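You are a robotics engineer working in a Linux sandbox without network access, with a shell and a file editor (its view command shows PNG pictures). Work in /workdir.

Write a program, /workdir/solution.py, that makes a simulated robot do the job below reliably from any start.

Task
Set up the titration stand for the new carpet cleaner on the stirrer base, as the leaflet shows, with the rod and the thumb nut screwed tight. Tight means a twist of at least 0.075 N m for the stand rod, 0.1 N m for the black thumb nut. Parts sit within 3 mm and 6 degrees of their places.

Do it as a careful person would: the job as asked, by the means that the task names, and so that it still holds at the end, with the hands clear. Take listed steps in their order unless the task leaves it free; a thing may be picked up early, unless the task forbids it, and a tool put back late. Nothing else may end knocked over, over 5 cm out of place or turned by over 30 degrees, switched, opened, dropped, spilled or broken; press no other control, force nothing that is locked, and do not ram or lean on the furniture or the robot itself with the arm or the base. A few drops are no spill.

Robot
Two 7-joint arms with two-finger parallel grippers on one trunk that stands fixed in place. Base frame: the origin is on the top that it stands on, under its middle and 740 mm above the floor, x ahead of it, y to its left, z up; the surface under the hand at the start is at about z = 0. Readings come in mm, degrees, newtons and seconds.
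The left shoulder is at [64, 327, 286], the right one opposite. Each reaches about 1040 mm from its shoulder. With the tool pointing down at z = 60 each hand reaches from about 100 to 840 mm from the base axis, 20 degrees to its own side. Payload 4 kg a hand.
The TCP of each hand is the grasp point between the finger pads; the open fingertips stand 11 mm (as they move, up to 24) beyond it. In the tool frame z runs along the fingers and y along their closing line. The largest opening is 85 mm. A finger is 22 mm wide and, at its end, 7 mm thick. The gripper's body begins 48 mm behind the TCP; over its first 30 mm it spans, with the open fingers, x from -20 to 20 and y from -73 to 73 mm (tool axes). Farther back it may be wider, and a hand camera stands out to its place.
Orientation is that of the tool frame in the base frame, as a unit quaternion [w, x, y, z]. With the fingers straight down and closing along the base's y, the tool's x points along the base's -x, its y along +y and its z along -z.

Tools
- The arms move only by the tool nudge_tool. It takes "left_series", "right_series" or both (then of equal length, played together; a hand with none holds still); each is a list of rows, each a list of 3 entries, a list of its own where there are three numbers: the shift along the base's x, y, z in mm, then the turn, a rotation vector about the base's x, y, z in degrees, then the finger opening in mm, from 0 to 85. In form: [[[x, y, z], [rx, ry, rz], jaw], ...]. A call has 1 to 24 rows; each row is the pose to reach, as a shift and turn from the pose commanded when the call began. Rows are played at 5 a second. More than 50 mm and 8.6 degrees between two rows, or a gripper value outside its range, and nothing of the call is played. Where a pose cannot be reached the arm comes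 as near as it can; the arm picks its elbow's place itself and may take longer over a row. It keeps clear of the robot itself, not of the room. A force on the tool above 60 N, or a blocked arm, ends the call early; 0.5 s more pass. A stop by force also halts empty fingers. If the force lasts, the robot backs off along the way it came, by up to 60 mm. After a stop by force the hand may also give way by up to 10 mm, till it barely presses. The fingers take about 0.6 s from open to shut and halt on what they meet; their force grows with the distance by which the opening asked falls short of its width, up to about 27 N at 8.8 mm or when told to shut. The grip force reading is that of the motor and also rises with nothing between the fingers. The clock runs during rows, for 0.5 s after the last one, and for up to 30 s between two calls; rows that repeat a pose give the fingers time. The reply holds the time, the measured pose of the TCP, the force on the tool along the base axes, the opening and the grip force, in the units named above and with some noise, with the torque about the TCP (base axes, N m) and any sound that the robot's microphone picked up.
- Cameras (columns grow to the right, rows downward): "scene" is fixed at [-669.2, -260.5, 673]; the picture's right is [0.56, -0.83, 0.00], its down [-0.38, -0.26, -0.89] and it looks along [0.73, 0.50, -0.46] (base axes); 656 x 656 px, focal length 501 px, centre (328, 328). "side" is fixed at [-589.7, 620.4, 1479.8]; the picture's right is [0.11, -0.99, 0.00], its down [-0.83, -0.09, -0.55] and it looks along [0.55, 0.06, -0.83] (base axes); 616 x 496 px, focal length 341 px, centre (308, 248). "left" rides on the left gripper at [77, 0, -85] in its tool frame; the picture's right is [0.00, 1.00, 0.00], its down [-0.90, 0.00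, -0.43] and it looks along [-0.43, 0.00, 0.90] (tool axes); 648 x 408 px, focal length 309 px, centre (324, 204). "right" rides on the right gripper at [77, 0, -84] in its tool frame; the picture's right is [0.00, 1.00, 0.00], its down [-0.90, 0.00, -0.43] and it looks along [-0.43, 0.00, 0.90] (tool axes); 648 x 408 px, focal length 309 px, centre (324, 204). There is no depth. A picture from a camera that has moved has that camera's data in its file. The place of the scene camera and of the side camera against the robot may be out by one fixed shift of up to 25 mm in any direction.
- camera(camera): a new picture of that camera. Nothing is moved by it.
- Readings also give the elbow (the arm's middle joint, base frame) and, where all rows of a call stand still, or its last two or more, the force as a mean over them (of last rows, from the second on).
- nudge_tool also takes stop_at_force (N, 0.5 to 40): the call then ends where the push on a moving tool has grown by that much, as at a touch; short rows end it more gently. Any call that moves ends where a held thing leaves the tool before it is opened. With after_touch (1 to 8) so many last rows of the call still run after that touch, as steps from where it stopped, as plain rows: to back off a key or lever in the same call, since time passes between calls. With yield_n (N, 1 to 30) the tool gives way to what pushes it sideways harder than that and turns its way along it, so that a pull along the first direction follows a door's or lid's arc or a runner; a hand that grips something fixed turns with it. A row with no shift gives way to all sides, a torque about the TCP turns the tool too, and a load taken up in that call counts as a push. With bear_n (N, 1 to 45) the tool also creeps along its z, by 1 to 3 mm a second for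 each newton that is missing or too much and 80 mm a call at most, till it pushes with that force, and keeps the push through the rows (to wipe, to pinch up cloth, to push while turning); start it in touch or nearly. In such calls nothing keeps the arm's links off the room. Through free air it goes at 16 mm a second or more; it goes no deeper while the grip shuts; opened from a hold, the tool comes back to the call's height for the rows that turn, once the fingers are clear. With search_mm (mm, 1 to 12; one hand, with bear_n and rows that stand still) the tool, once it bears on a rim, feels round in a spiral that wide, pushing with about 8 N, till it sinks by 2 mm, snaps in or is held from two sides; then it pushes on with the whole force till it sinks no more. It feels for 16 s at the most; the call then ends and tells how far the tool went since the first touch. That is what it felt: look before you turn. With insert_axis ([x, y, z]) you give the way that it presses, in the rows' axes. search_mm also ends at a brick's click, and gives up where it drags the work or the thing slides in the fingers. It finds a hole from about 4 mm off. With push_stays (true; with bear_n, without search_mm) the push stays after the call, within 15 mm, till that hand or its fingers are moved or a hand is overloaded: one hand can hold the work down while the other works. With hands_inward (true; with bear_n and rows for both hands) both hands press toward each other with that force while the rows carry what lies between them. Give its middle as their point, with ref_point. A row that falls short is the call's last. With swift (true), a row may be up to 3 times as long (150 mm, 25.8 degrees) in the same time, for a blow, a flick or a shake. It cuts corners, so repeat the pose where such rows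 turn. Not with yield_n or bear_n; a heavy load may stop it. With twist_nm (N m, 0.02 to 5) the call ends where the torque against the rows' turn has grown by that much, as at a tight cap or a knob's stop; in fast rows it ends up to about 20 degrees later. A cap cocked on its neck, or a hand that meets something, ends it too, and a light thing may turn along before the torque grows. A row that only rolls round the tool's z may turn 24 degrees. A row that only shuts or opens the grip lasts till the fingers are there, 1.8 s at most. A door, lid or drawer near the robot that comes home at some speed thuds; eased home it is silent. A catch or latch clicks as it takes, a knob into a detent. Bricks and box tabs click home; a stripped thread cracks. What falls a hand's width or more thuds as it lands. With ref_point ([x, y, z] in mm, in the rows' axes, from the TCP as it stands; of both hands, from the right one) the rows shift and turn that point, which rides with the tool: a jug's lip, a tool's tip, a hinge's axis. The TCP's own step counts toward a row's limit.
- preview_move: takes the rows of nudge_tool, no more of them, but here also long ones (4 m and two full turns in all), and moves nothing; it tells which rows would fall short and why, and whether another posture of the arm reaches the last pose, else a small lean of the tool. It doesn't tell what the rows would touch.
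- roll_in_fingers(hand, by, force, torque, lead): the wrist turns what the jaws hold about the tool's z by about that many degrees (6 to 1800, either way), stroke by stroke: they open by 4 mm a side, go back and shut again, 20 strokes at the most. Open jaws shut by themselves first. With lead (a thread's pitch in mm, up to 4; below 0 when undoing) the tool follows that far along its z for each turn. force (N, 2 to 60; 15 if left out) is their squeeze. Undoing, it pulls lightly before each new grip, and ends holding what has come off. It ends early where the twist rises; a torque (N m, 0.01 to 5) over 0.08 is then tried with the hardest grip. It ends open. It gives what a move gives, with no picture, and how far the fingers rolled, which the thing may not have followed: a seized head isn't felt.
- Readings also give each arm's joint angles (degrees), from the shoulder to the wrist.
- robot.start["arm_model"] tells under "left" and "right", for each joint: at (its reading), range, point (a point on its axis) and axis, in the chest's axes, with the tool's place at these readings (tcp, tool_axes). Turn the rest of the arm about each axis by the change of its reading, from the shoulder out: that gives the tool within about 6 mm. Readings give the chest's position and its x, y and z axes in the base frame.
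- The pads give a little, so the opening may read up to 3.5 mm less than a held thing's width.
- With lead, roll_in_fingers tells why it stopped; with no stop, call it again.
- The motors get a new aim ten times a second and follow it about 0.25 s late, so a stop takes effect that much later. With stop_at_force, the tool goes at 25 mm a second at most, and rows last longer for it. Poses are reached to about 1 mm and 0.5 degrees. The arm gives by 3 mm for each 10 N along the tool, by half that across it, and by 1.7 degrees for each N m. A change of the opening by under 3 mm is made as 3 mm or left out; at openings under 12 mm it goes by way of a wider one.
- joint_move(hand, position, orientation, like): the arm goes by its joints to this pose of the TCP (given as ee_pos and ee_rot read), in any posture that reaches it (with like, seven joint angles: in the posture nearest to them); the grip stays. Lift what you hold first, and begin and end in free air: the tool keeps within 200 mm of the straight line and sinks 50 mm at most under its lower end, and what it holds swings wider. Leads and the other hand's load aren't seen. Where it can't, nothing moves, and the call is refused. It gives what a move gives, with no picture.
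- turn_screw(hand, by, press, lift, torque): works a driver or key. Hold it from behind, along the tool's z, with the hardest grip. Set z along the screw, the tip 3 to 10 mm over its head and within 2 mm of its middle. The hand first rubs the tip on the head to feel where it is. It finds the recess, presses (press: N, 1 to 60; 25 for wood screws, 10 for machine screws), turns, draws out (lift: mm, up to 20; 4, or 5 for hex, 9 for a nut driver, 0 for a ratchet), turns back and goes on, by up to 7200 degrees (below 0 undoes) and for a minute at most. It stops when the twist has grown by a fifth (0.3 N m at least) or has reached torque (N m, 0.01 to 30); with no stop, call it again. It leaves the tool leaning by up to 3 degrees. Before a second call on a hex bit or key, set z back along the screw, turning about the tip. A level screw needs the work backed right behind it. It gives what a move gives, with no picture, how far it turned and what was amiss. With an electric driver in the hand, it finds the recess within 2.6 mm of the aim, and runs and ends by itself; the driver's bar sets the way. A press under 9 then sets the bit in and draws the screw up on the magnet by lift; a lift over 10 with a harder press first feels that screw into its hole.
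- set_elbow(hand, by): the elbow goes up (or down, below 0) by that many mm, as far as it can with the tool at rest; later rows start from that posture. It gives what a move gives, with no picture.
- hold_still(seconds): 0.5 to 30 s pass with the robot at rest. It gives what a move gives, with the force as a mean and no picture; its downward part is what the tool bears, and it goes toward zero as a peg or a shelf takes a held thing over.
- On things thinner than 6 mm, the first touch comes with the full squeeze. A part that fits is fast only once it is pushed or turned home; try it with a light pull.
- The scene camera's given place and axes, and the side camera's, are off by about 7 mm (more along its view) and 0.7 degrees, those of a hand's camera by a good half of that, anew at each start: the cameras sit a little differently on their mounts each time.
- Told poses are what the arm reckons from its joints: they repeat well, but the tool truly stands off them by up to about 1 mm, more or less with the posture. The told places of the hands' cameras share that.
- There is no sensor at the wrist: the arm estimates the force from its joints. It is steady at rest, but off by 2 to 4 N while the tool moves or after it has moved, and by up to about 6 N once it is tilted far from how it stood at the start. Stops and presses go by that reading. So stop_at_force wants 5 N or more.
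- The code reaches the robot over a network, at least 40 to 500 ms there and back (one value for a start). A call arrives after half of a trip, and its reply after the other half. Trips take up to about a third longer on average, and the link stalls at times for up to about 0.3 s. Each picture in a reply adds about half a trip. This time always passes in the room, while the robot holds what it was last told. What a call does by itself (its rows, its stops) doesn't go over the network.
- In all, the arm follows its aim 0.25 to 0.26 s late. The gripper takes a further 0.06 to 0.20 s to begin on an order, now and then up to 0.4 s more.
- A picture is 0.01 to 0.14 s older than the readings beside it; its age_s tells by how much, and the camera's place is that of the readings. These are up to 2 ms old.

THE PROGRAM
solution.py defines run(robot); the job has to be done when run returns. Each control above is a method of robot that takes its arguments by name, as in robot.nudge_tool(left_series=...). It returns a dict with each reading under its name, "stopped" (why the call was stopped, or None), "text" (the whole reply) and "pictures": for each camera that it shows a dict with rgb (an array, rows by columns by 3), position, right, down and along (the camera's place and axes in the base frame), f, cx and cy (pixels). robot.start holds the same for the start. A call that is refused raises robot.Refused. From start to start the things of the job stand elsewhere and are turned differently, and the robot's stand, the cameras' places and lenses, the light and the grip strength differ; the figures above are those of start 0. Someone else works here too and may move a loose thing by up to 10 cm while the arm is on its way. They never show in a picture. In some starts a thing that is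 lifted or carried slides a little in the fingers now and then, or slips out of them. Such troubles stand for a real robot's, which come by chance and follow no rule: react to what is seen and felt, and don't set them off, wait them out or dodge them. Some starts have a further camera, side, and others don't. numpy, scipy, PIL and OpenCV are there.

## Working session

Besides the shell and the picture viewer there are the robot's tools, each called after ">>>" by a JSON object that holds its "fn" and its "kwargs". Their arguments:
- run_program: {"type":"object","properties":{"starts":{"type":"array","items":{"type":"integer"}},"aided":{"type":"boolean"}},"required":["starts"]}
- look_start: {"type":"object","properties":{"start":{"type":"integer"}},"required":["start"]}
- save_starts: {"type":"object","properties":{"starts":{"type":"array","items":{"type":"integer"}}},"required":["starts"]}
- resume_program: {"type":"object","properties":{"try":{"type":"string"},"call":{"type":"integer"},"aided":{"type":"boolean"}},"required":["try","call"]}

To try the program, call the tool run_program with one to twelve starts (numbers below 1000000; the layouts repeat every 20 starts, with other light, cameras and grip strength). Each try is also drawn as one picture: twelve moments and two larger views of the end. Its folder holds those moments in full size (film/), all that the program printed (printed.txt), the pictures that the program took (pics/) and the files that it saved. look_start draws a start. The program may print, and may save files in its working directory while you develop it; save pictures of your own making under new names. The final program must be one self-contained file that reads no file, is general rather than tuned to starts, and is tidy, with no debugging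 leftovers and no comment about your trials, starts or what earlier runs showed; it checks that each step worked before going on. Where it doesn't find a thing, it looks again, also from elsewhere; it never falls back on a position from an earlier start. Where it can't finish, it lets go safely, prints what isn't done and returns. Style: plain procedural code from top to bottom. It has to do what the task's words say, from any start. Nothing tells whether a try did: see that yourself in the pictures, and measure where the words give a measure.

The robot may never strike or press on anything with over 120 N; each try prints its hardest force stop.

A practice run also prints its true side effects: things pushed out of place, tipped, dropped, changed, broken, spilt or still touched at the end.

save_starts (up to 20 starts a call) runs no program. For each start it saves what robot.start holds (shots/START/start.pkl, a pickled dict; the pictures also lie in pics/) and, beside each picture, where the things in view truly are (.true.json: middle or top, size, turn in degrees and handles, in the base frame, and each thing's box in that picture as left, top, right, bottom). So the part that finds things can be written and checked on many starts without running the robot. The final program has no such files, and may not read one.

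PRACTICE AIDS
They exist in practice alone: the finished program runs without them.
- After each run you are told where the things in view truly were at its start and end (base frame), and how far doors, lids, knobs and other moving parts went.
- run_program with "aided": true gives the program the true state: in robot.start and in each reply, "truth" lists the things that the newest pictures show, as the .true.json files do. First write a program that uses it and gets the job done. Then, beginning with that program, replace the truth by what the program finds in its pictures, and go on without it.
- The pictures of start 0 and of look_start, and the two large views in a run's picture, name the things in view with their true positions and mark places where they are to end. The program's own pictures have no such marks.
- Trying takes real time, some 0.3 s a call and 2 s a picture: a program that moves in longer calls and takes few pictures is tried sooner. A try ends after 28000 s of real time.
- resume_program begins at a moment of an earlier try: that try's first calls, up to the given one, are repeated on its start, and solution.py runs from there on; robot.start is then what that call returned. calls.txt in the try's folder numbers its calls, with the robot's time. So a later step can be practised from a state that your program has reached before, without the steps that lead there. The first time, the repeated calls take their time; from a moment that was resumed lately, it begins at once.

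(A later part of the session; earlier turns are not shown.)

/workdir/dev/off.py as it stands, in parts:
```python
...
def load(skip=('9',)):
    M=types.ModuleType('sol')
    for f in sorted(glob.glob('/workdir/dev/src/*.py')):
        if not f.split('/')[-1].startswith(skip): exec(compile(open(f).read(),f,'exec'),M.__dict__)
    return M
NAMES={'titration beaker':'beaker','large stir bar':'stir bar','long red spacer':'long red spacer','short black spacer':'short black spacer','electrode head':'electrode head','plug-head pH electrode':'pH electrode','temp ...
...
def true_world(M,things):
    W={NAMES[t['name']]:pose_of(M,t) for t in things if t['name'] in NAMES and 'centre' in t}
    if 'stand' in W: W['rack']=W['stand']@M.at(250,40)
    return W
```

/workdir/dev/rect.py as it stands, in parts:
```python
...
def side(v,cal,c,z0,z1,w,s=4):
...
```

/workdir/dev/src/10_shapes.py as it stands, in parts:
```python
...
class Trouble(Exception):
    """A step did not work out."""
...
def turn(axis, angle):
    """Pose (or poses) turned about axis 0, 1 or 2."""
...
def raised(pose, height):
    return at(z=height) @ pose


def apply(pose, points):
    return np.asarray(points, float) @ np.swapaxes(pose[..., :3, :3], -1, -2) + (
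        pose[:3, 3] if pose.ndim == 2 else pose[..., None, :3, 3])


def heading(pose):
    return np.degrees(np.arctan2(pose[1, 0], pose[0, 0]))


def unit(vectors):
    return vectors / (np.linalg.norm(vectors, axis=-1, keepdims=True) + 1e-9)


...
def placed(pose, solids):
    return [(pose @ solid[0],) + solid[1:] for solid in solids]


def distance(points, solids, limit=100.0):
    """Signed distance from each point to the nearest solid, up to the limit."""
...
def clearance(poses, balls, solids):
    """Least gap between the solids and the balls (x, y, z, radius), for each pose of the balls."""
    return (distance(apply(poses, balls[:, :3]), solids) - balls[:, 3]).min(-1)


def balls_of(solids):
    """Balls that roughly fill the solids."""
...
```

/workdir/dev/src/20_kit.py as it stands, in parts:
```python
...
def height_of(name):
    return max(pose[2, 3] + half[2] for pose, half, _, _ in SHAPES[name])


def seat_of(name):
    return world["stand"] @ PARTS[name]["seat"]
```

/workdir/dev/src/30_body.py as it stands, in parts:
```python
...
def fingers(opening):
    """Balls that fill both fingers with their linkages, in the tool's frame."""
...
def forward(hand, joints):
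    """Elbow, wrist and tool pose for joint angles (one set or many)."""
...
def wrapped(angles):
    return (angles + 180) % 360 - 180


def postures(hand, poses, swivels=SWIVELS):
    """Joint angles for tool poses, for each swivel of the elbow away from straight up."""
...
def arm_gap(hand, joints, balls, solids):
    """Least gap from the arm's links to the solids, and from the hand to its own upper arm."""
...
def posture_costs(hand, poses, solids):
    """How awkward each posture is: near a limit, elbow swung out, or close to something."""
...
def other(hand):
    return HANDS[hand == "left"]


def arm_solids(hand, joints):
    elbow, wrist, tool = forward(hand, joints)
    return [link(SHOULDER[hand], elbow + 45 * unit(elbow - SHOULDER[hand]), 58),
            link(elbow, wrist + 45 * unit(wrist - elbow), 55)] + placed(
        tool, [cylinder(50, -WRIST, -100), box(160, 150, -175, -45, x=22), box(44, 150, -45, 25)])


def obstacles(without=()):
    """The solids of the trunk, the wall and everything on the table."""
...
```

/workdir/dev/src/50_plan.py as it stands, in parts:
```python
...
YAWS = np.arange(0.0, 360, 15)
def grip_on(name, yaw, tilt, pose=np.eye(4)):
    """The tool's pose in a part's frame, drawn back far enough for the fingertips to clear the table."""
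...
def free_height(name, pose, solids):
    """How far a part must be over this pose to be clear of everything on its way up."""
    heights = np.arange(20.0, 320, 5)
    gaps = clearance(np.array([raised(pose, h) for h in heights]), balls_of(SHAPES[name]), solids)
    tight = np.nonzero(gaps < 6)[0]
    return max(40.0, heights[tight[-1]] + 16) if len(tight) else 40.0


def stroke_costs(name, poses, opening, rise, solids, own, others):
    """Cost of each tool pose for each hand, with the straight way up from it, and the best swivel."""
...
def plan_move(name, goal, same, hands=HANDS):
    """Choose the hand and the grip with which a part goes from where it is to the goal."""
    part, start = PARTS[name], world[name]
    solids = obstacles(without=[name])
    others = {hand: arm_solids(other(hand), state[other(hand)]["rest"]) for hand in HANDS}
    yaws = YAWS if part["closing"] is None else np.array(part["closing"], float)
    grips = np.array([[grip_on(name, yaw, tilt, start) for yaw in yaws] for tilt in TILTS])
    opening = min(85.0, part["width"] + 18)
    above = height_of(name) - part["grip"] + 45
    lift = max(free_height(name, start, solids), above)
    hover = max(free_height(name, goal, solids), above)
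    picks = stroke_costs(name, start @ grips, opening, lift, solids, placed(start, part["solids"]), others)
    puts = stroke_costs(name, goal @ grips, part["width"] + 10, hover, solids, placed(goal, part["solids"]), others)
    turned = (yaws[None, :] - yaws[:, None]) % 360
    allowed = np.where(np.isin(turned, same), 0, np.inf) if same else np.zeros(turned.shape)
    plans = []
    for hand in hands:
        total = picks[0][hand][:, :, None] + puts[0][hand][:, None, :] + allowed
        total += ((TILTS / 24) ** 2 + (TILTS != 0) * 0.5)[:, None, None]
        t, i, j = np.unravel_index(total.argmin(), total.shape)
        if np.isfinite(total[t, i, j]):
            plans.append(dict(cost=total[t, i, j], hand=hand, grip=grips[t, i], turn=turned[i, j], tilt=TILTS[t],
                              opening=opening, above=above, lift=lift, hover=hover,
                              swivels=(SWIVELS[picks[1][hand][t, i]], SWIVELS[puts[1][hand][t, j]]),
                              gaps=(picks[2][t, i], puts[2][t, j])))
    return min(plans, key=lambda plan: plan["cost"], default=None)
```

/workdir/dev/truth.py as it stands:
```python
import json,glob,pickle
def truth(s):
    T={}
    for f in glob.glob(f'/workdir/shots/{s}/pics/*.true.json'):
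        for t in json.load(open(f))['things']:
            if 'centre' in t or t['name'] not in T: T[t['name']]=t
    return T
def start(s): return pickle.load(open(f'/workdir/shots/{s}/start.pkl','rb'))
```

```bash
cd /workdir/dev/src
cat > 40_move.py <<'E'
# ---------------------------------------------------------------- moving

CLUTTER = 85.0      # no loose part stands higher than this


def measured(hand):
    readings = state["readings"]
    w, x, y, z = readings[hand + "_ee_rot"]
    pose = at(*readings[hand + "_ee_pos"])
    pose[:3, :3] = Rotation.from_quat([x, y, z, w]).as_matrix()
    return pose


def joints_of(hand):
    return np.array(state["readings"][hand + "_joint angles"])


def opening_of(hand):
    return state["readings"][hand + "_opening"]


def step_between(start, end):
    """The shift and the rotation vector that lead from one pose to another."""
    return end[:3, 3] - start[:3, 3], Rotation.from_matrix(end[:3, :3] @ start[:3, :3].T).as_rotvec(degrees=True)


def check_arrival(hand, goal):
    shift, twist = step_between(measured(hand), goal)
    if state["readings"]["stopped"] or np.linalg.norm(shift) > 4 or np.linalg.norm(twist) > 3:
        state[hand]["aim"] = measured(hand)
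        raise Trouble(f"the {hand} hand did not get where it was sent")
    state[hand]["aim"] = goal


def slide(hand, goal, jaw=None, step=40.0, hold=0, force=None):
    """Move in a straight line. With a force the move ends at a touch; tells whether it did."""
    arm = state[hand]
    arm["jaw"] = arm["jaw"] if jaw is None else float(jaw)
    shift, twist = step_between(arm["aim"], goal)
    count = int(np.ceil(max(np.linalg.norm(shift) / max(step, np.linalg.norm(shift) / 20), np.linalg.norm(twist) / 8.4, 1)))
    shares = list(np.arange(1, count + 1) / count) + [1.0] * hold
    rows = [[(shift * share).tolist(), (twist * share).tolist(), arm["jaw"]] for share in shares]
    options = {} if force is None else {"stop_at_force": force}
    state["readings"] = state["robot"].nudge_tool(**{hand + "_series": rows}, **options)
    if force is not None and state["readings"]["stopped"]:
        left = (goal[:3, 3] - measured(hand)[:3, 3]) @ unit(shift)
        arm["aim"] = at(*(-left * unit(shift))) @ goal
        return True
    check_arrival(hand, goal)
    return False


def set_jaw(hand, opening, hold=1):
    slide(hand, state[hand]["aim"], jaw=opening, hold=hold)


def hand_balls(hand):
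    """Balls that fill the hand and what it holds, in the tool's frame."""
    balls = [PALM, fingers(max(opening_of(hand), 0))]
    if state[hand]["load"]:
        name, pose = state[hand]["load"]
        balls.append(balls_of(placed(pose, SHAPES[name])))
    return np.vstack(balls)


def surroundings(hand):
    return obstacles() + arm_solids(other(hand), joints_of(other(hand)))


def is_free(hand, start, end, balls, solids, needs):
    """Whether the arm stays clear on the direct way between two postures.

    Near each end the gaps may be as small as they are there; they must grow with the distance.
    """
    corners = apply(forward(hand, np.linspace(start, end, 9))[2], [[0, 0, 100], [100, 0, -90]])
    length = np.linalg.norm(np.diff(corners, axis=0), axis=-1).max(-1).sum()
    joints = np.linspace(start, end, int(length / 14) + 2)
    gaps = gaps_at(hand, joints, balls, solids)
    way = np.linspace(0, length, len(joints))[:, None] * 0.1
    return np.all(gaps >= np.minimum(needs[2], np.minimum(needs[0] + way, needs[1] + way[::-1]) - 3))


def gaps_at(hand, joints, balls, solids):
    """For each posture: the hand's gap to the solids, the arm's, and the hand's height over the clutter."""
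    tools = forward(hand, joints)[2]
    lowest = (apply(tools, balls[:, :3])[..., 2] - balls[:, 3]).min(-1)
    return np.stack([clearance(tools, balls, solids), arm_gap(hand, joints, PALM[::2], solids),
                     lowest - state["clutter"]], -1)


def route(hand, target):
    """Postures that lead to the target posture through free air, or None."""
    solids, balls = surroundings(hand), hand_balls(hand)
    nodes = np.array([joints_of(hand), target])
    wanted = np.array([25.0, 25.0, 15.0])
    vias = []
    for joints in nodes:
        tool = forward(hand, joints)[2]
        inward = unit((SHOULDER[hand] - tool[:3, 3]) * [1, 1, 0])
        vias += [at(*(inward * back + UP * up)) @ tool for up, back in ((60, 0), (140, 0), (230, 0), (140, 120), (260, 120))]
        facing = at(*SHOULDER[hand][:2], 0, np.degrees(np.arctan2(-inward[1], -inward[0])))
        roll = np.clip(joints[6] * SIGNS[hand][6], -150, 150)
        vias += [facing @ at(out, 0, up, 180) @ DOWN @ turn(2, roll) for out, up in ((250, 440), (340, 510))]
    joints, costs = posture_costs(hand, np.array(vias), solids)
    vias = joints[np.arange(len(vias)), costs.argmin(-1)][np.isfinite(costs.min(-1))]
    if len(vias):
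        nodes = np.vstack([nodes, vias[np.all(gaps_at(hand, vias, balls, solids) > 0.6 * wanted, axis=-1)]])
    gaps = gaps_at(hand, nodes, balls, solids)
    effort = np.linalg.norm((nodes[:, None] - nodes) * [1, 1, 0.6, 1, 0.4, 0.4, 0.3], axis=-1) + 20 * (1 - np.eye(len(nodes)))
    queue, reached = [(0.0, 0.0, [0])], set()
    while queue:
        _, spent, path = heapq.heappop(queue)
        here = path[-1]
        if here in reached or (here and not is_free(
                hand, nodes[path[-2]], nodes[here], balls, solids, (gaps[path[-2]], gaps[here], wanted))):
            continue
        if here == 1:
            return nodes[path]
        reached.add(here)
        for onward in set(range(len(nodes))) - reached:
            total = spent + effort[here, onward]
            heapq.heappush(queue, (total + effort[onward, 1], total, path + [onward]))
    return None


def swing(hand, start, end, goal):
    """Go by the joints, in halves where the tool would stray far from the straight line."""
    points = forward(hand, np.linspace(start, end, 9))[2][:, :3, 3]
    stray = np.linalg.norm(points - np.linspace(points[0], points[-1], 9), axis=1).max()
    if stray > 130 or points[:, 2].min() < points[[0, -1], 2].min() - 25:
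        middle = (start + end) / 2
        swing(hand, start, middle, forward(hand, middle)[2])
        swing(hand, middle, end, goal)
        return
    x, y, z, w = Rotation.from_matrix(goal[:3, :3]).as_quat().tolist()
    try:
        state["readings"] = state["robot"].joint_move(
            hand=hand, position=goal[:3, 3].tolist(), orientation=[w, x, y, z], like=end.tolist())
    except state["robot"].Refused as refusal:
        raise Trouble(f"the {hand} arm cannot move there: {refusal}") from None
    check_arrival(hand, goal)


def travel(hand, goal, swivel=None):
    """Bring the tool to a pose through free air."""
    if swivel is None:
        joints, costs = posture_costs(hand, goal[None], surroundings(hand))
        if not np.isfinite(costs.min()):
            raise Trouble(f"a place is out of the {hand} hand's reach")
        swivel = SWIVELS[costs.argmin()]
    path = route(hand, postures(hand, goal, np.array([swivel]))[0])
    if path is None:
        raise Trouble(f"the {hand} arm finds no free way")
    for i in range(1, len(path)):
        swing(hand, path[i - 1], path[i], goal if i == len(path) - 1 else forward(hand, path[i])[2])


def near_shoulder(hand, bearing, out, up, lean=0.0, roll=0.0):
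    """A tool pose on a bearing from the shoulder; unrolled, the camera is on the far side."""
    return at(*SHOULDER[hand][:2], 0, bearing) @ at(out, 0, up) @ turn(1, -lean) @ turn(2, 180 + roll) @ DOWN


def rest_pose(hand):
    """Where a hand waits: close to its shoulder, far from the stand and from the wall."""
    poses = np.array([near_shoulder(hand, bearing, 270, 400) for bearing in range(-150, 151, 10)])
    x, y, _ = apply(np.linalg.inv(world["stand"]), poses[:, :3, 3]).T
    return poses[np.argmax(np.minimum(np.hypot(x, y), 3 * (ROOM_BEHIND - y)))]


def park(hand):
    pose = rest_pose(hand)
    if np.linalg.norm(measured(hand)[:3, 3] - pose[:3, 3]) > 30:
        travel(hand, pose, 0.0)


def draw_in(hand):
    """Lift the hand and bring it close to its shoulder."""
    pose = state[hand]["aim"]
    slide(hand, raised(pose, max(0.0, 380 - pose[2, 3])))
    x, y = pose[:2, 3] - SHOULDER[hand][:2]
    close = pose.copy()
    close[:3, 3] = near_shoulder(hand, np.degrees(np.arctan2(y, x)), 250, 400)[:3, 3]
    slide(hand, close)


E
cat > 70_job.py <<'E'
# ---------------------------------------------------------------- handling the parts

def pick(name, goal, same):
    plan = plan_move(name, goal, same)
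    if plan is None:
        raise Trouble(f"no grip on the {name} was found")
    hand, part = plan["hand"], PARTS[name]
    note('plan', name, hand, 'tilt', plan['tilt'], 'cost %.1f' % plan['cost'], np.round(plan['gaps']), plan['swivels'], plan['lift'], plan['hover'])
    park(other(hand))
    set_jaw(hand, plan["opening"], hold=0)
    for _ in range(4):
        before = world[name]
        travel(hand, raised(world[name] @ plan["grip"], plan["above"]), plan["swivels"][0])
        locate(name, hand, 'hover')
        if np.linalg.norm(before[:3, 3] - world[name][:3, 3]) < 8:
            break
        note('MOVED', name)
        return pick(name, goal, same)
    grasp = world[name] @ plan["grip"]
    low = height_of(name) - part["grip"] + 25
    slide(hand, raised(grasp, low))
    before = world[name]
    locate(name, hand, 'low')
    if np.linalg.norm(before[:3, 3] - world[name][:3, 3]) > 4:
        note('MOVED LOW', name)
        slide(hand, raised(grasp, plan["above"]))
        return pick(name, goal, same)
    if slide(hand, grasp, step=10, force=10):
        slide(hand, raised(grasp, plan["above"]))
        raise Trouble(f"the fingers met something at the {name}")
    set_jaw(hand, max(0.0, part["width"] - 12), hold=2)
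    if abs(opening_of(hand) - part["width"] + 1) > 4:
        set_jaw(hand, plan["opening"])
        slide(hand, raised(grasp, plan["above"]))
        raise Trouble(f"the fingers did not close on the {name}")
    state[hand]["load"] = name, np.linalg.inv(measured(hand)) @ world.pop(name)
    check_load(hand, 'gripped')
    slide(hand, raised(grasp, plan["lift"]), step=20)
    check_load(hand, 'lifted')
    return plan


def feel_for_hole(hand):
    rows = [[[0, 0, 0], [0, 0, 0], state[hand]["jaw"]]] * 3
    before = measured(hand)
    state["readings"] = state["robot"].nudge_tool(
        **{hand + "_series": rows}, bear_n=8, search_mm=4, insert_axis=[0, 0, -1])
    state[hand]["aim"] = measured(hand)
    note('SEARCH', np.round(measured(hand)[:3, 3] - before[:3, 3], 1))


def put(name, plan, goal, slack=2.5):
    hand = plan["hand"]
    tool = goal @ turn(2, plan["turn"]) @ plan["grip"]
    travel(hand, raised(tool, plan["hover"]), plan["swivels"][1])
    check_load(hand, 'over')
    note('err', np.round(np.r_[step_between(raised(tool, plan["hover"]), measured(hand))], 2))
    if name == "stir bar":
        slide(hand, tool, step=10, force=8)
    else:
        for attempt in range(4):
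            aim = state[hand]["aim"]
            slide(hand, raised(aim, tool[2, 3] - 4 - aim[2, 3]), step=5, force=8)
            short = measured(hand)[2, 3] - tool[2, 3]
            note('down', name, 'short %.1f' % short, state["readings"][hand + "_ft_force"], np.round(measured(hand)[:2, 3] - tool[:2, 3], 1))
            if short < slack:
                break
            if attempt:
                check_load(hand, 'stuck')
                feel_for_hole(hand)
    set_jaw(hand, PARTS[name]["width"] + (4 if name == "stir bar" else 10))
    state[hand]["load"] = None
    slide(hand, raised(state[hand]["aim"], tool[2, 3] + plan["hover"] - state[hand]["aim"][2, 3]), step=25)
    world[name] = seat_of(name) @ turn(2, plan["turn"])
    check_seat(name, hand)
    return measured(hand)[2, 3], short if name != "stir bar" else 0


def screw(name, torque, rise):
    part = PARTS[name]
    solids = obstacles(without=[name])
    sweep = np.arange(0.0, 166, 15)
    grips = np.array([[world[name] @ grip_on(name, yaw - roll, 0.0) for roll in sweep] for yaw in YAWS])
    others = {hand: arm_solids(other(hand), state[other(hand)]["rest"]) for hand in HANDS}
    costs, _, gap = stroke_costs(name, grips, part["width"] + 10, 70, solids, [], others)
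    best = []
    for hand in HANDS:
        smooth = np.abs(np.diff(postures(hand, grips)[:, :, 0, 6], axis=1)).max(-1) < 30
        total = np.where(smooth, costs[hand].mean(-1) + costs[hand].max(-1), np.inf)
        best.append((total.min(), hand, total.argmin()))
    cost, hand, i = min(best)
    note('screw', name, hand, cost, gap[i].min())
    park(other(hand))
    set_jaw(hand, part["width"] + 10, hold=0)
    start = raised(grips[i, 0], rise)
    travel(hand, raised(start, 70), 0.0)
    slide(hand, start, step=10, force=10)
    for _ in range(14):
        reply = state["readings"] = state["robot"].roll_in_fingers(hand=hand, by=560, force=15, torque=torque, lead=1.0)
        state[hand]["aim"], state[hand]["jaw"] = measured(hand), part["width"] + 10
        note('roll', reply.get('fingers rolled'), reply.get('strokes'), reply['stopped'], np.round(measured(hand)[:3, 3] - grips[i, 0, :3, 3], 1), joints_of(hand), reply[hand + '_ft_torque'], [k for k in reply if 'sound' in k or 'heard' in k])
        if reply["stopped"]:
            break
        slide(hand, raised(start, measured(hand)[2, 3] - start[2, 3]))
    slide(hand, raised(state[hand]["aim"], 70), step=25)
    check_seat(name, hand)


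def run(robot):
    state.update(robot=robot, readings=robot.start, clutter=285.0)
    for hand in HANDS:
        state[hand] = dict(aim=measured(hand), jaw=85.0, load=None)
    survey()
    for name, part in PARTS.items():
        try:
            goal = raised(seat_of(name), 40 if name == "stir bar" else 0)
            plan = pick(name, goal, part["same"])
            threaded = name in ("stand rod", "thumb nut")
            _, short = put(name, plan, goal, 16 if threaded else 2.5)
            if threaded:
                screw(name, 0.11 if name == "stand rod" else 0.14, short)
        except Trouble as trouble:
            note('TROUBLE', name, trouble)
            print('TROUBLE', name, trouble)
            if any(state[hand]["load"] for hand in HANDS):
                return
    for hand in HANDS:
        park(hand)
E
cat > 60_aided.py <<'E'
TRUE = {'titration beaker':'beaker','large stir bar':'stir bar','long red spacer':'long red spacer','short black spacer':'short black spacer','electrode head':'electrode head','plug-head pH electrode':'pH electrode','temperature probe':'temperature probe','short burette':'burette','burette arm':'burette arm','burette funnel':'funnel','green cleaner vial':'green vial','yellow cleaner vial':'yellow vial','stand rod':'stand rod','black thumb nut':'thumb nut','leaflet':'leaflet','titration stirrer base':'stand'}
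import pickle, time
META = []
np.set_printoptions(precision=2, suppress=True, linewidth=200)
def note(*a):
    with open('log.txt', 'a') as f: print('%6.1f' % state['readings']['time_s'], *a, file=f)
def true_poses(reply):
    W = {}
    for t in reply.get('truth', []):
        if t['name'] in TRUE and 'centre' in t:
            n = TRUE[t['name']]
            W[n] = at(t['centre'][0], t['centre'][1], t['foot_top_z'][0], t['yaw']) @ at(y={'stand': 6.5, 'burette': -4.5, 'leaflet': -96.5}.get(n, 0))
    return W
def look(hand, tag=''):
    r = state['robot'].camera(camera=hand)
    META.append(dict(hand=hand, tag=tag, pic=r['pictures'][hand], truth=r.get('truth'), tool=measured(hand), opening=opening_of(hand), joints={h: joints_of(h) for h in HANDS}, load=state[hand]['load'], world=dict(world), t=state['readings']['time_s']))
    with open('meta.pkl', 'ab') as f: pickle.dump(META.pop(), f)
    state['last'] = r
    return true_poses(r)
def info(name):
    return [(t['centre'], t['yaw'], t['tilt'], t['foot_top_z']) for t in state['last'].get('truth', []) if TRUE.get(t['name']) == name]
def locate(name, hand, tag):
    W = look(hand, tag + ':' + name)
    for n in W:
        if n in world and np.linalg.norm(W[n][:2, 3] - world[n][:2, 3]) > 5: note('  shifted', n, W[n][:3, 3] - world[n][:3, 3], info(n)); world[n] = W[n]
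    if name not in W: note('  not in view', name)
def check_load(hand, tag):
    name, pose = state[hand]['load']
    W = look(hand, tag + ':' + name)
    note('  load', tag, name, 'op', opening_of(hand), 'F', state['readings'][hand + '_ft_force'], (W[name][:3, 3] - (measured(hand) @ pose)[:3, 3]) if name in W else None, 'dyaw %.0f' % wrapped(heading(W[name]) - heading(measured(hand) @ pose)) if name in W else '', info(name))
    if abs(opening_of(hand) - PARTS[name]['width'] + 1) > 4: raise Trouble('slipped')
def check_seat(name, hand):
    W = look(hand, 'seat:' + name)
    note('SEAT', name, *([(np.linalg.inv(seat_of(name)) @ W[name])[:3, 3], 'yaw %.0f' % wrapped(heading(W[name]) - heading(seat_of(name)))] if name in W else []), info(name))
def view_pose(target, span, elevation, bearing):
    pose = at(*target, bearing) @ turn(1, elevation + 25.5 - 90) @ DOWN
    return at(*(-pose[:3, :3] @ (np.array([-0.43, 0, 0.903]) * span + [77, 0, -85]))) @ pose
def visit(hand, pose, tag):
    solids = surroundings(hand)
    if clearance(pose, hand_balls(hand), solids) < 30: return note('skip', tag)
    try: travel(hand, pose)
    except Trouble as t: return note('skip', tag, t)
    return look(hand, tag)
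def survey():
    seen = {}
    for hand in HANDS: draw_in(hand)
    for bearing, out in ((-45, 290), (-20, 290), (-60, 400)):
        seen.update(visit('left', near_shoulder('left', bearing, out, 380, 25), 'find') or {})
        if 'stand' in seen: break
    world['stand'] = seen['stand']; world['rack'] = world['stand'] @ at(250, 40)
    for hand in HANDS: state[hand]['rest'] = postures(hand, rest_pose(hand))[0]
    FAN = dict(left=[(-15, 290), (15, 290), (45, 290), (30, 580), (7, 580), (-16, 580), (-40, 580), (-72, 330)],
               right=[(-20, 330), (10, 330), (40, 330), (75, 250), (55, 540), (25, 580)])
    for hand in HANDS:
        park(other(hand))
        for bearing, out in FAN[hand]:
            seen.update(visit(hand, near_shoulder(hand, bearing, out, 350 if out > 500 else 380, 25), 'survey') or {})
    world.update(seen); state['clutter'] = CLUTTER
    note('missing', [n for n in SHAPES if n not in world])
    for hand in HANDS[::-1]:
        park(other(hand))
        x, y = world['stand'][:2, 3] - SHOULDER[hand][:2]
        b = np.degrees(np.arctan2(y, x))
        for roll, elevation, span in ((-135, 70, 270), (-70, 60, 270), (0, 88, 250), (0, 55, 270), (70, 60, 270), (135, 70, 270)):
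            visit(hand, view_pose(apply(world['stand'], [0, 0, DECK]), span, elevation, b + 180 + roll), 'cal')
E
python3 - <<'E'
import re
p='/workdir/dev/src/50_plan.py'; s=open(p).read()
s=s.replace('''    above = height_of(name) - part["grip"] + 45
    lift = max(free_height(name, start, solids), above)
    hover = max(free_height(name, goal, solids), above)
''','''    over_top = height_of(name) - part["grip"] + 45
    above = max(over_top, CLUTTER + 30 - start[2, 3] - part["grip"])
    lift = max(free_height(name, start, solids), above, CLUTTER + 15 - start[2, 3])
    hover = max(free_height(name, goal, solids), over_top, CLUTTER + 15 - goal[2, 3])
''')
open(p,'w').write(s)
E
cat > /workdir/dev/fake.py <<'E'
# kinematic stand-in for the robot, to shake out the program's logic offline (dev only)
import sys,os; sys.path.insert(0,'/workdir/dev')
from off import *
from scipy.spatial.transform import Rotation as Rot
class Fake:
    class Refused(Exception): pass
    def __init__(s,M,n):
        s.M=M; s.start=start(n); s.r={k:v for k,v in s.start.items() if k!='pictures'}; s.T=list(truth(n).values()); s.n=0
    def pose(s,h): s.M.state['readings']=s.r; return s.M.measured(h)
    def set(s,h,T,like):
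        Q=s.M.postures(h,T,np.arange(-100.,101,5)); q=Q[np.abs(Q-like).sum(1).argmin()]
        x,y,z,w=Rot.from_matrix(T[:3,:3]).as_quat(); s.r=dict(s.r); s.r.update({h+'_ee_pos':T[:3,3].tolist(),h+'_ee_rot':[w,x,y,z],h+'_joint angles':q.tolist(),'stopped':None}); s.n+=1; return s.r
    def nudge_tool(s,left_series=None,right_series=None,**kw):
        h='left' if left_series else 'right'; rows=left_series or right_series; assert len(rows)<=24
        assert np.linalg.norm(rows[0][0])<=50 and np.linalg.norm(rows[0][1])<=8.6
        T=s.pose(h); T[:3,3]+=rows[-1][0]; T[:3,:3]=Rot.from_rotvec(rows[-1][1],degrees=True).as_matrix()@T[:3,:3]
        s.set(h,T,s.r[h+'_joint angles']); s.r['time_s']+=len(rows)*.2+.7
        j=rows[-1][2]; s.r[h+'_opening']=j+12 if (len(rows)==3 and j<s.r[h+'_opening']) else (s.r[h+'_opening'] if abs(s.r[h+'_opening']-12-j)<.1 else j); return s.r
    def joint_move(s,hand,position,orientation,like):
        T=np.eye(4); T[:3,3]=position; w,x,y,z=orientation; T[:3,:3]=Rot.from_quat([x,y,z,w]).as_matrix()
        s.r['time_s']+=1+np.abs(np.array(like)-s.r[hand+'_joint angles']).max()/45; return s.set(hand,T,like)
    def camera(s,camera): return dict(pictures={camera:None},truth=[t for t in s.T if 'size' in t and NAMES.get(t['name']) not in s.M.state.setdefault('moved',set())])
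    def roll_in_fingers(s,hand,**kw): s.r=dict(s.r,stopped='the twist at the wrist rose to the torque asked for'); return s.r
if __name__=='__main__':
    import time
    os.makedirs('/tmp/fake',exist_ok=True); os.chdir('/tmp/fake')
    for n in map(int,sys.argv[1:]):
        M=load(); F=Fake(M,n); t=time.time(); L=[]
        M.note=lambda *a:L.append(' '.join(map(str,a)))
        def cl(hand,tag): M.state['moved'].add(M.state[hand]['load'][0])
        M.check_load=cl
        W=true_world(M,F.T)
        for k in list(M.PARTS):
            if k not in W: del M.PARTS[k]
        M.run(F); print(n,'%.0fs cpu'%(time.time()-t),'%.0fs'%F.r['time_s'],F.n,[l for l in L if 'skip' in l or 'screw' in l])
E
cd /workdir; python3 dev/fake.py 0 1 5 13 2>&1 | cut -c1-600
```

```text
Traceback (most recent call last):
  File "/workdir/dev/fake.py", line 35, in <module>
    M.run(F); print(n,'%.0fs cpu'%(time.time()-t),'%.0fs'%F.r['time_s'],F.n,[l for l in L if 'skip' in l or 'screw' in l])
    ~~~~~^^^
  File "/workdir/dev/src/70_job.py", line 113, in run
    survey()
    ~~~~~~^^
  File "/workdir/dev/src/60_aided.py", line 55, in survey
    park(other(hand))
    ~~~~^^^^^^^^^^^^^
  File "/workdir/dev/src/40_move.py", line 173, in park
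    travel(hand, pose, 0.0)
    ~~~~~~^^^^^^^^^^^^^^^^^
  File "/workdir/dev/src/40_move.py", line 153, in travel
    raise Trouble(f"the {hand} arm finds no free way")
sol.Trouble: the right arm finds no free way
```

```bash
cd /workdir; python3 - <<'E'
p='/workdir/dev/src/40_move.py'; s=open(p).read()
a=s.index('def rest_pose'); b=s.index('def park')
s=s[:a]+'''def bearing_to(hand, pose):
    x, y = pose[:2, 3] - SHOULDER[hand][:2]
    return np.degrees(np.arctan2(y, x))


def rest_pose(hand):
    """Where a hand waits: swung outward from the stand, as far as the wall allows."""
    outward = 1 if hand == "left" else -1
    for away in range(0, 140, 5):
        pose = near_shoulder(hand, bearing_to(hand, world["stand"]) + outward * away, 270, 400)
        if (np.linalg.inv(world["stand"]) @ pose)[1, 3] > ROOM_BEHIND - 150:
            break
    return pose


'''+s[b:]
s=s.replace('''    x, y = pose[:2, 3] - SHOULDER[hand][:2]
    close = pose.copy()
    close[:3, 3] = near_shoulder(hand, np.degrees(np.arctan2(y, x)), 250, 400)[:3, 3]''','''    close = pose.copy()
    close[:3, 3] = near_shoulder(hand, bearing_to(hand, pose), 250, 400)[:3, 3]''')
open(p,'w').write(s)
E
python3 dev/fake.py 0 1 5 13 2>&1 | cut -c1-700
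```

```text
TROUBLE stir bar the fingers did not close on the stir bar
TROUBLE thumb nut no grip on the thumb nut was found
0 4s cpu 360s 193 ['skip survey', 'skip survey', 'skip survey', "skip cal a place is out of the left hand's reach", 'screw stand rod left 1.323993627244688 28.159677024262805']
TROUBLE stir bar the fingers did not close on the stir bar
1 4s cpu 410s 216 ['skip survey', "skip cal a place is out of the right hand's reach", 'screw stand rod right 1.3284242729139517 28.159677024262777', 'screw thumb nut right 6.750668649286109 6.0']
TROUBLE stir bar the fingers did not close on the stir bar
TROUBLE thumb nut the right arm finds no free way
5 4s cpu 362s 192 ['skip survey', 'skip survey', 'skip survey', "skip cal a place is out of the right hand's reach", 'screw stand rod left 1.3536122396289305 28.159677024262812']
TROUBLE stir bar the fingers did not close on the stir bar
TROUBLE burette arm no grip on the burette arm was found
13 3s cpu 359s 189 ['skip survey', 'screw stand rod right 1.358921618867726 28.159677024262777']
```

```bash
cd /workdir; sed -i 's/s.r\[h+._opening.\]=j+12 if (len(rows)==3/s.r[h+"_opening"]=(j+12 if j else 8) if (len(rows)==3/; s/if abs(s.r\[h+._opening.\]-12-j)<.1 else j/if abs(s.r[h+"_opening"]-(j+12 if j else 8))<.1 else j/' dev/fake.py; cat > /tmp/t.py <<'E'
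import sys; sys.path.insert(0,'/workdir/dev')
from fake import *
os.chdir('/tmp/fake')
n=int(sys.argv[1]); M=load(); F=Fake(M,n); M.note=lambda *a:None
def cl(hand,tag): M.state['moved'].add(M.state[hand]['load'][0])
M.check_load=cl
r0=M.route
def route(hand,target):
    p=r0(hand,target)
    if p is None:
        N=np.array([M.joints_of(hand),target]); print(hand,N,M.forward(hand,N)[2][:,:3,3],M.gaps_at(hand,N,M.hand_balls(hand),M.surroundings(hand)),M.state[hand]['load'] and M.state[hand]['load'][0])
        print(M.gaps_at(hand,np.linspace(*N,20),M.hand_balls(hand),M.surroundings(hand)).T)
    return p
M.route=route
W=true_world(M,F.T)
for k in list(M.PARTS):
    if k not in W: del M.PARTS[k]
M.run(F)
E
python3 /tmp/t.py 5
```

```text
right [[25.16 -6.05  0.03 95.13  0.   90.92 -0.  ]
 [75.89 47.56 -0.01 67.67  0.01 64.78 55.1 ]] [[ 304.46 -215.37  400.  ]
 [ 205.    247.    126.5 ]] [[ 60.    76.3  293.78]
 [ 19.4   38.22  20.28]] None
[[ 60.    60.    60.    60.    60.    60.    60.    60.    60.    60.    60.    60.    60.    57.49  31.96  13.14  21.71  29.49  46.5   19.4 ]
 [ 76.3   77.06  77.36  77.19  76.57  75.49  73.96  71.97  69.56  67.13  64.92  62.92  61.17  59.67  58.44  57.49  56.83  56.47  56.41  38.22]
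 [293.78 287.9  281.01 273.1  264.19 254.27 243.37 231.48 218.63 204.83 190.11 174.49 157.98 140.62 122.43 103.45  83.71  63.25  42.09  20.28]]
TROUBLE thumb nut the right arm finds no free way
```

```bash
cd /workdir; python3 - <<'E'
p='/workdir/dev/src/40_move.py'; s=open(p).read()
s=s.replace('''def route(hand, target):
    """Postures that lead to the target posture through free air, or None."""''','''def route(hand, target, margin):
    """Postures that lead to the target posture through free air, or None."""''')
s=s.replace("wanted = np.array([25.0, 25.0, 15.0])","wanted = np.array([margin, margin, 15.0])")
s=s.replace('''    path = route(hand, postures(hand, goal, np.array([swivel]))[0])
    if path is None:
        raise''','''    for margin in (30.0, 18.0, 10.0):
        path = route(hand, postures(hand, goal, np.array([swivel]))[0], margin)
        if path is not None:
            break
    else:
        raise''')
open(p,'w').write(s)
E
python3 dev/fake.py `seq 0 19` 2>&1 | sed 's/skip survey/S/g; s/a place is out of the//g; s/[0-9]\{8,\}//g' | cut -c1-250
cat > dev/build.sh <<'E'
#!/bin/sh
cat /workdir/dev/src/*.py > /workdir/solution.py; python3 -m py_compile /workdir/solution.py; wc -l /workdir/solution.py
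E
chmod +x dev/build.sh; dev/build.sh
```

```text
TROUBLE thumb nut no grip on the thumb nut was found
0 4s cpu 372s 200 ['S', 'S', 'S', "skip cal  left hand's reach", 'screw stand rod left 1. 28.']
1 4s cpu 425s 225 ['S', "skip cal  right hand's reach", 'screw stand rod right 1. 28.', 'screw thumb nut right 6. 6.0']
2 4s cpu 452s 235 ['S', 'screw stand rod right 1. 28.', 'screw thumb nut right 6. 6.0']
3 4s cpu 417s 219 ['S', "skip cal  right hand's reach", 'screw stand rod right 1. 28.', 'screw thumb nut right 6. 6.0']
4 4s cpu 405s 219 ['S', 'S', 'S', "skip cal  left hand's reach", 'screw stand rod left 1. 28.', 'screw thumb nut left 6. 6.0']
5 4s cpu 399s 215 ['S', 'S', 'S', "skip cal  right hand's reach", 'screw stand rod left 1. 28.', 'screw thumb nut left 6. 6.0']
6 4s cpu 386s 204 ['S', 'S', 'S', "skip cal  right hand's reach", 'screw stand rod left 1. 28.', 'screw thumb nut left 6. 6.0']
7 4s cpu 370s 198 ['S', 'S', 'S', "skip cal  right hand's reach", 'screw stand rod left 1. 28.', 'screw thumb nut left 6. 6.0']
8 3s cpu 374s 202 ['S', 'S', 'S', "skip cal  left hand's reach", 'screw stand rod left 1. 28.', 'screw thumb nut left 6. 6.0']
9 4s cpu 405s 215 ['S', 'S', 'S', "skip cal  right hand's reach", 'screw stand rod left 1. 28.', 'screw thumb nut left 6. 6.0']
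10 3s cpu 409s 215 ['S', 'screw stand rod right 1. 28.', 'screw thumb nut right 6. 6.0']
11 4s cpu 380s 200 ['S', 'S', 'S', "skip cal  right hand's reach", 'screw stand rod left 1. 28.', 'screw thumb nut left 6. 6.0']
12 3s cpu 419s 219 ['S', 'S', 'S', "skip cal  right hand's reach", 'screw stand rod left 1. 28.', 'screw thumb nut left 6. 6.0']
TROUBLE burette arm no grip on the burette arm was found
13 3s cpu 373s 198 ['S', 'screw stand rod right 1. 28.']
14 4s cpu 403s 217 ['S', 'S', 'S', "skip cal  right hand's reach", 'screw stand rod left 1. 28.', 'screw thumb nut left 6. 6.0']
15 3s cpu 381s 202 ['S', 'S', 'S', "skip cal  left hand's reach", 'screw stand rod left 1. 28.', 'screw thumb nut left 6. 6.0']
16 4s cpu 402s 217 ['S', 'S', 'S', "skip cal  left hand's reach", 'screw stand rod left 1. 28.', 'screw thumb nut left 6. 6.0']
17 4s cpu 411s 219 ['S', 'S', 'S', "skip cal  left hand's reach", 'screw stand rod left 1. 28.', 'screw thumb nut left 6. 6.0']
TROUBLE thumb nut no grip on the thumb nut was found
18 4s cpu 402s 210 ['S', 'S', 'S', "skip cal  left hand's reach", 'screw stand rod left 1. 28.']
19 3s cpu 372s 196 ['S', 'S', 'S', "skip cal  right hand's reach", 'screw stand rod left 1. 28.', 'screw thumb nut left 6. 6.0']
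785 /workdir/solution.py
```

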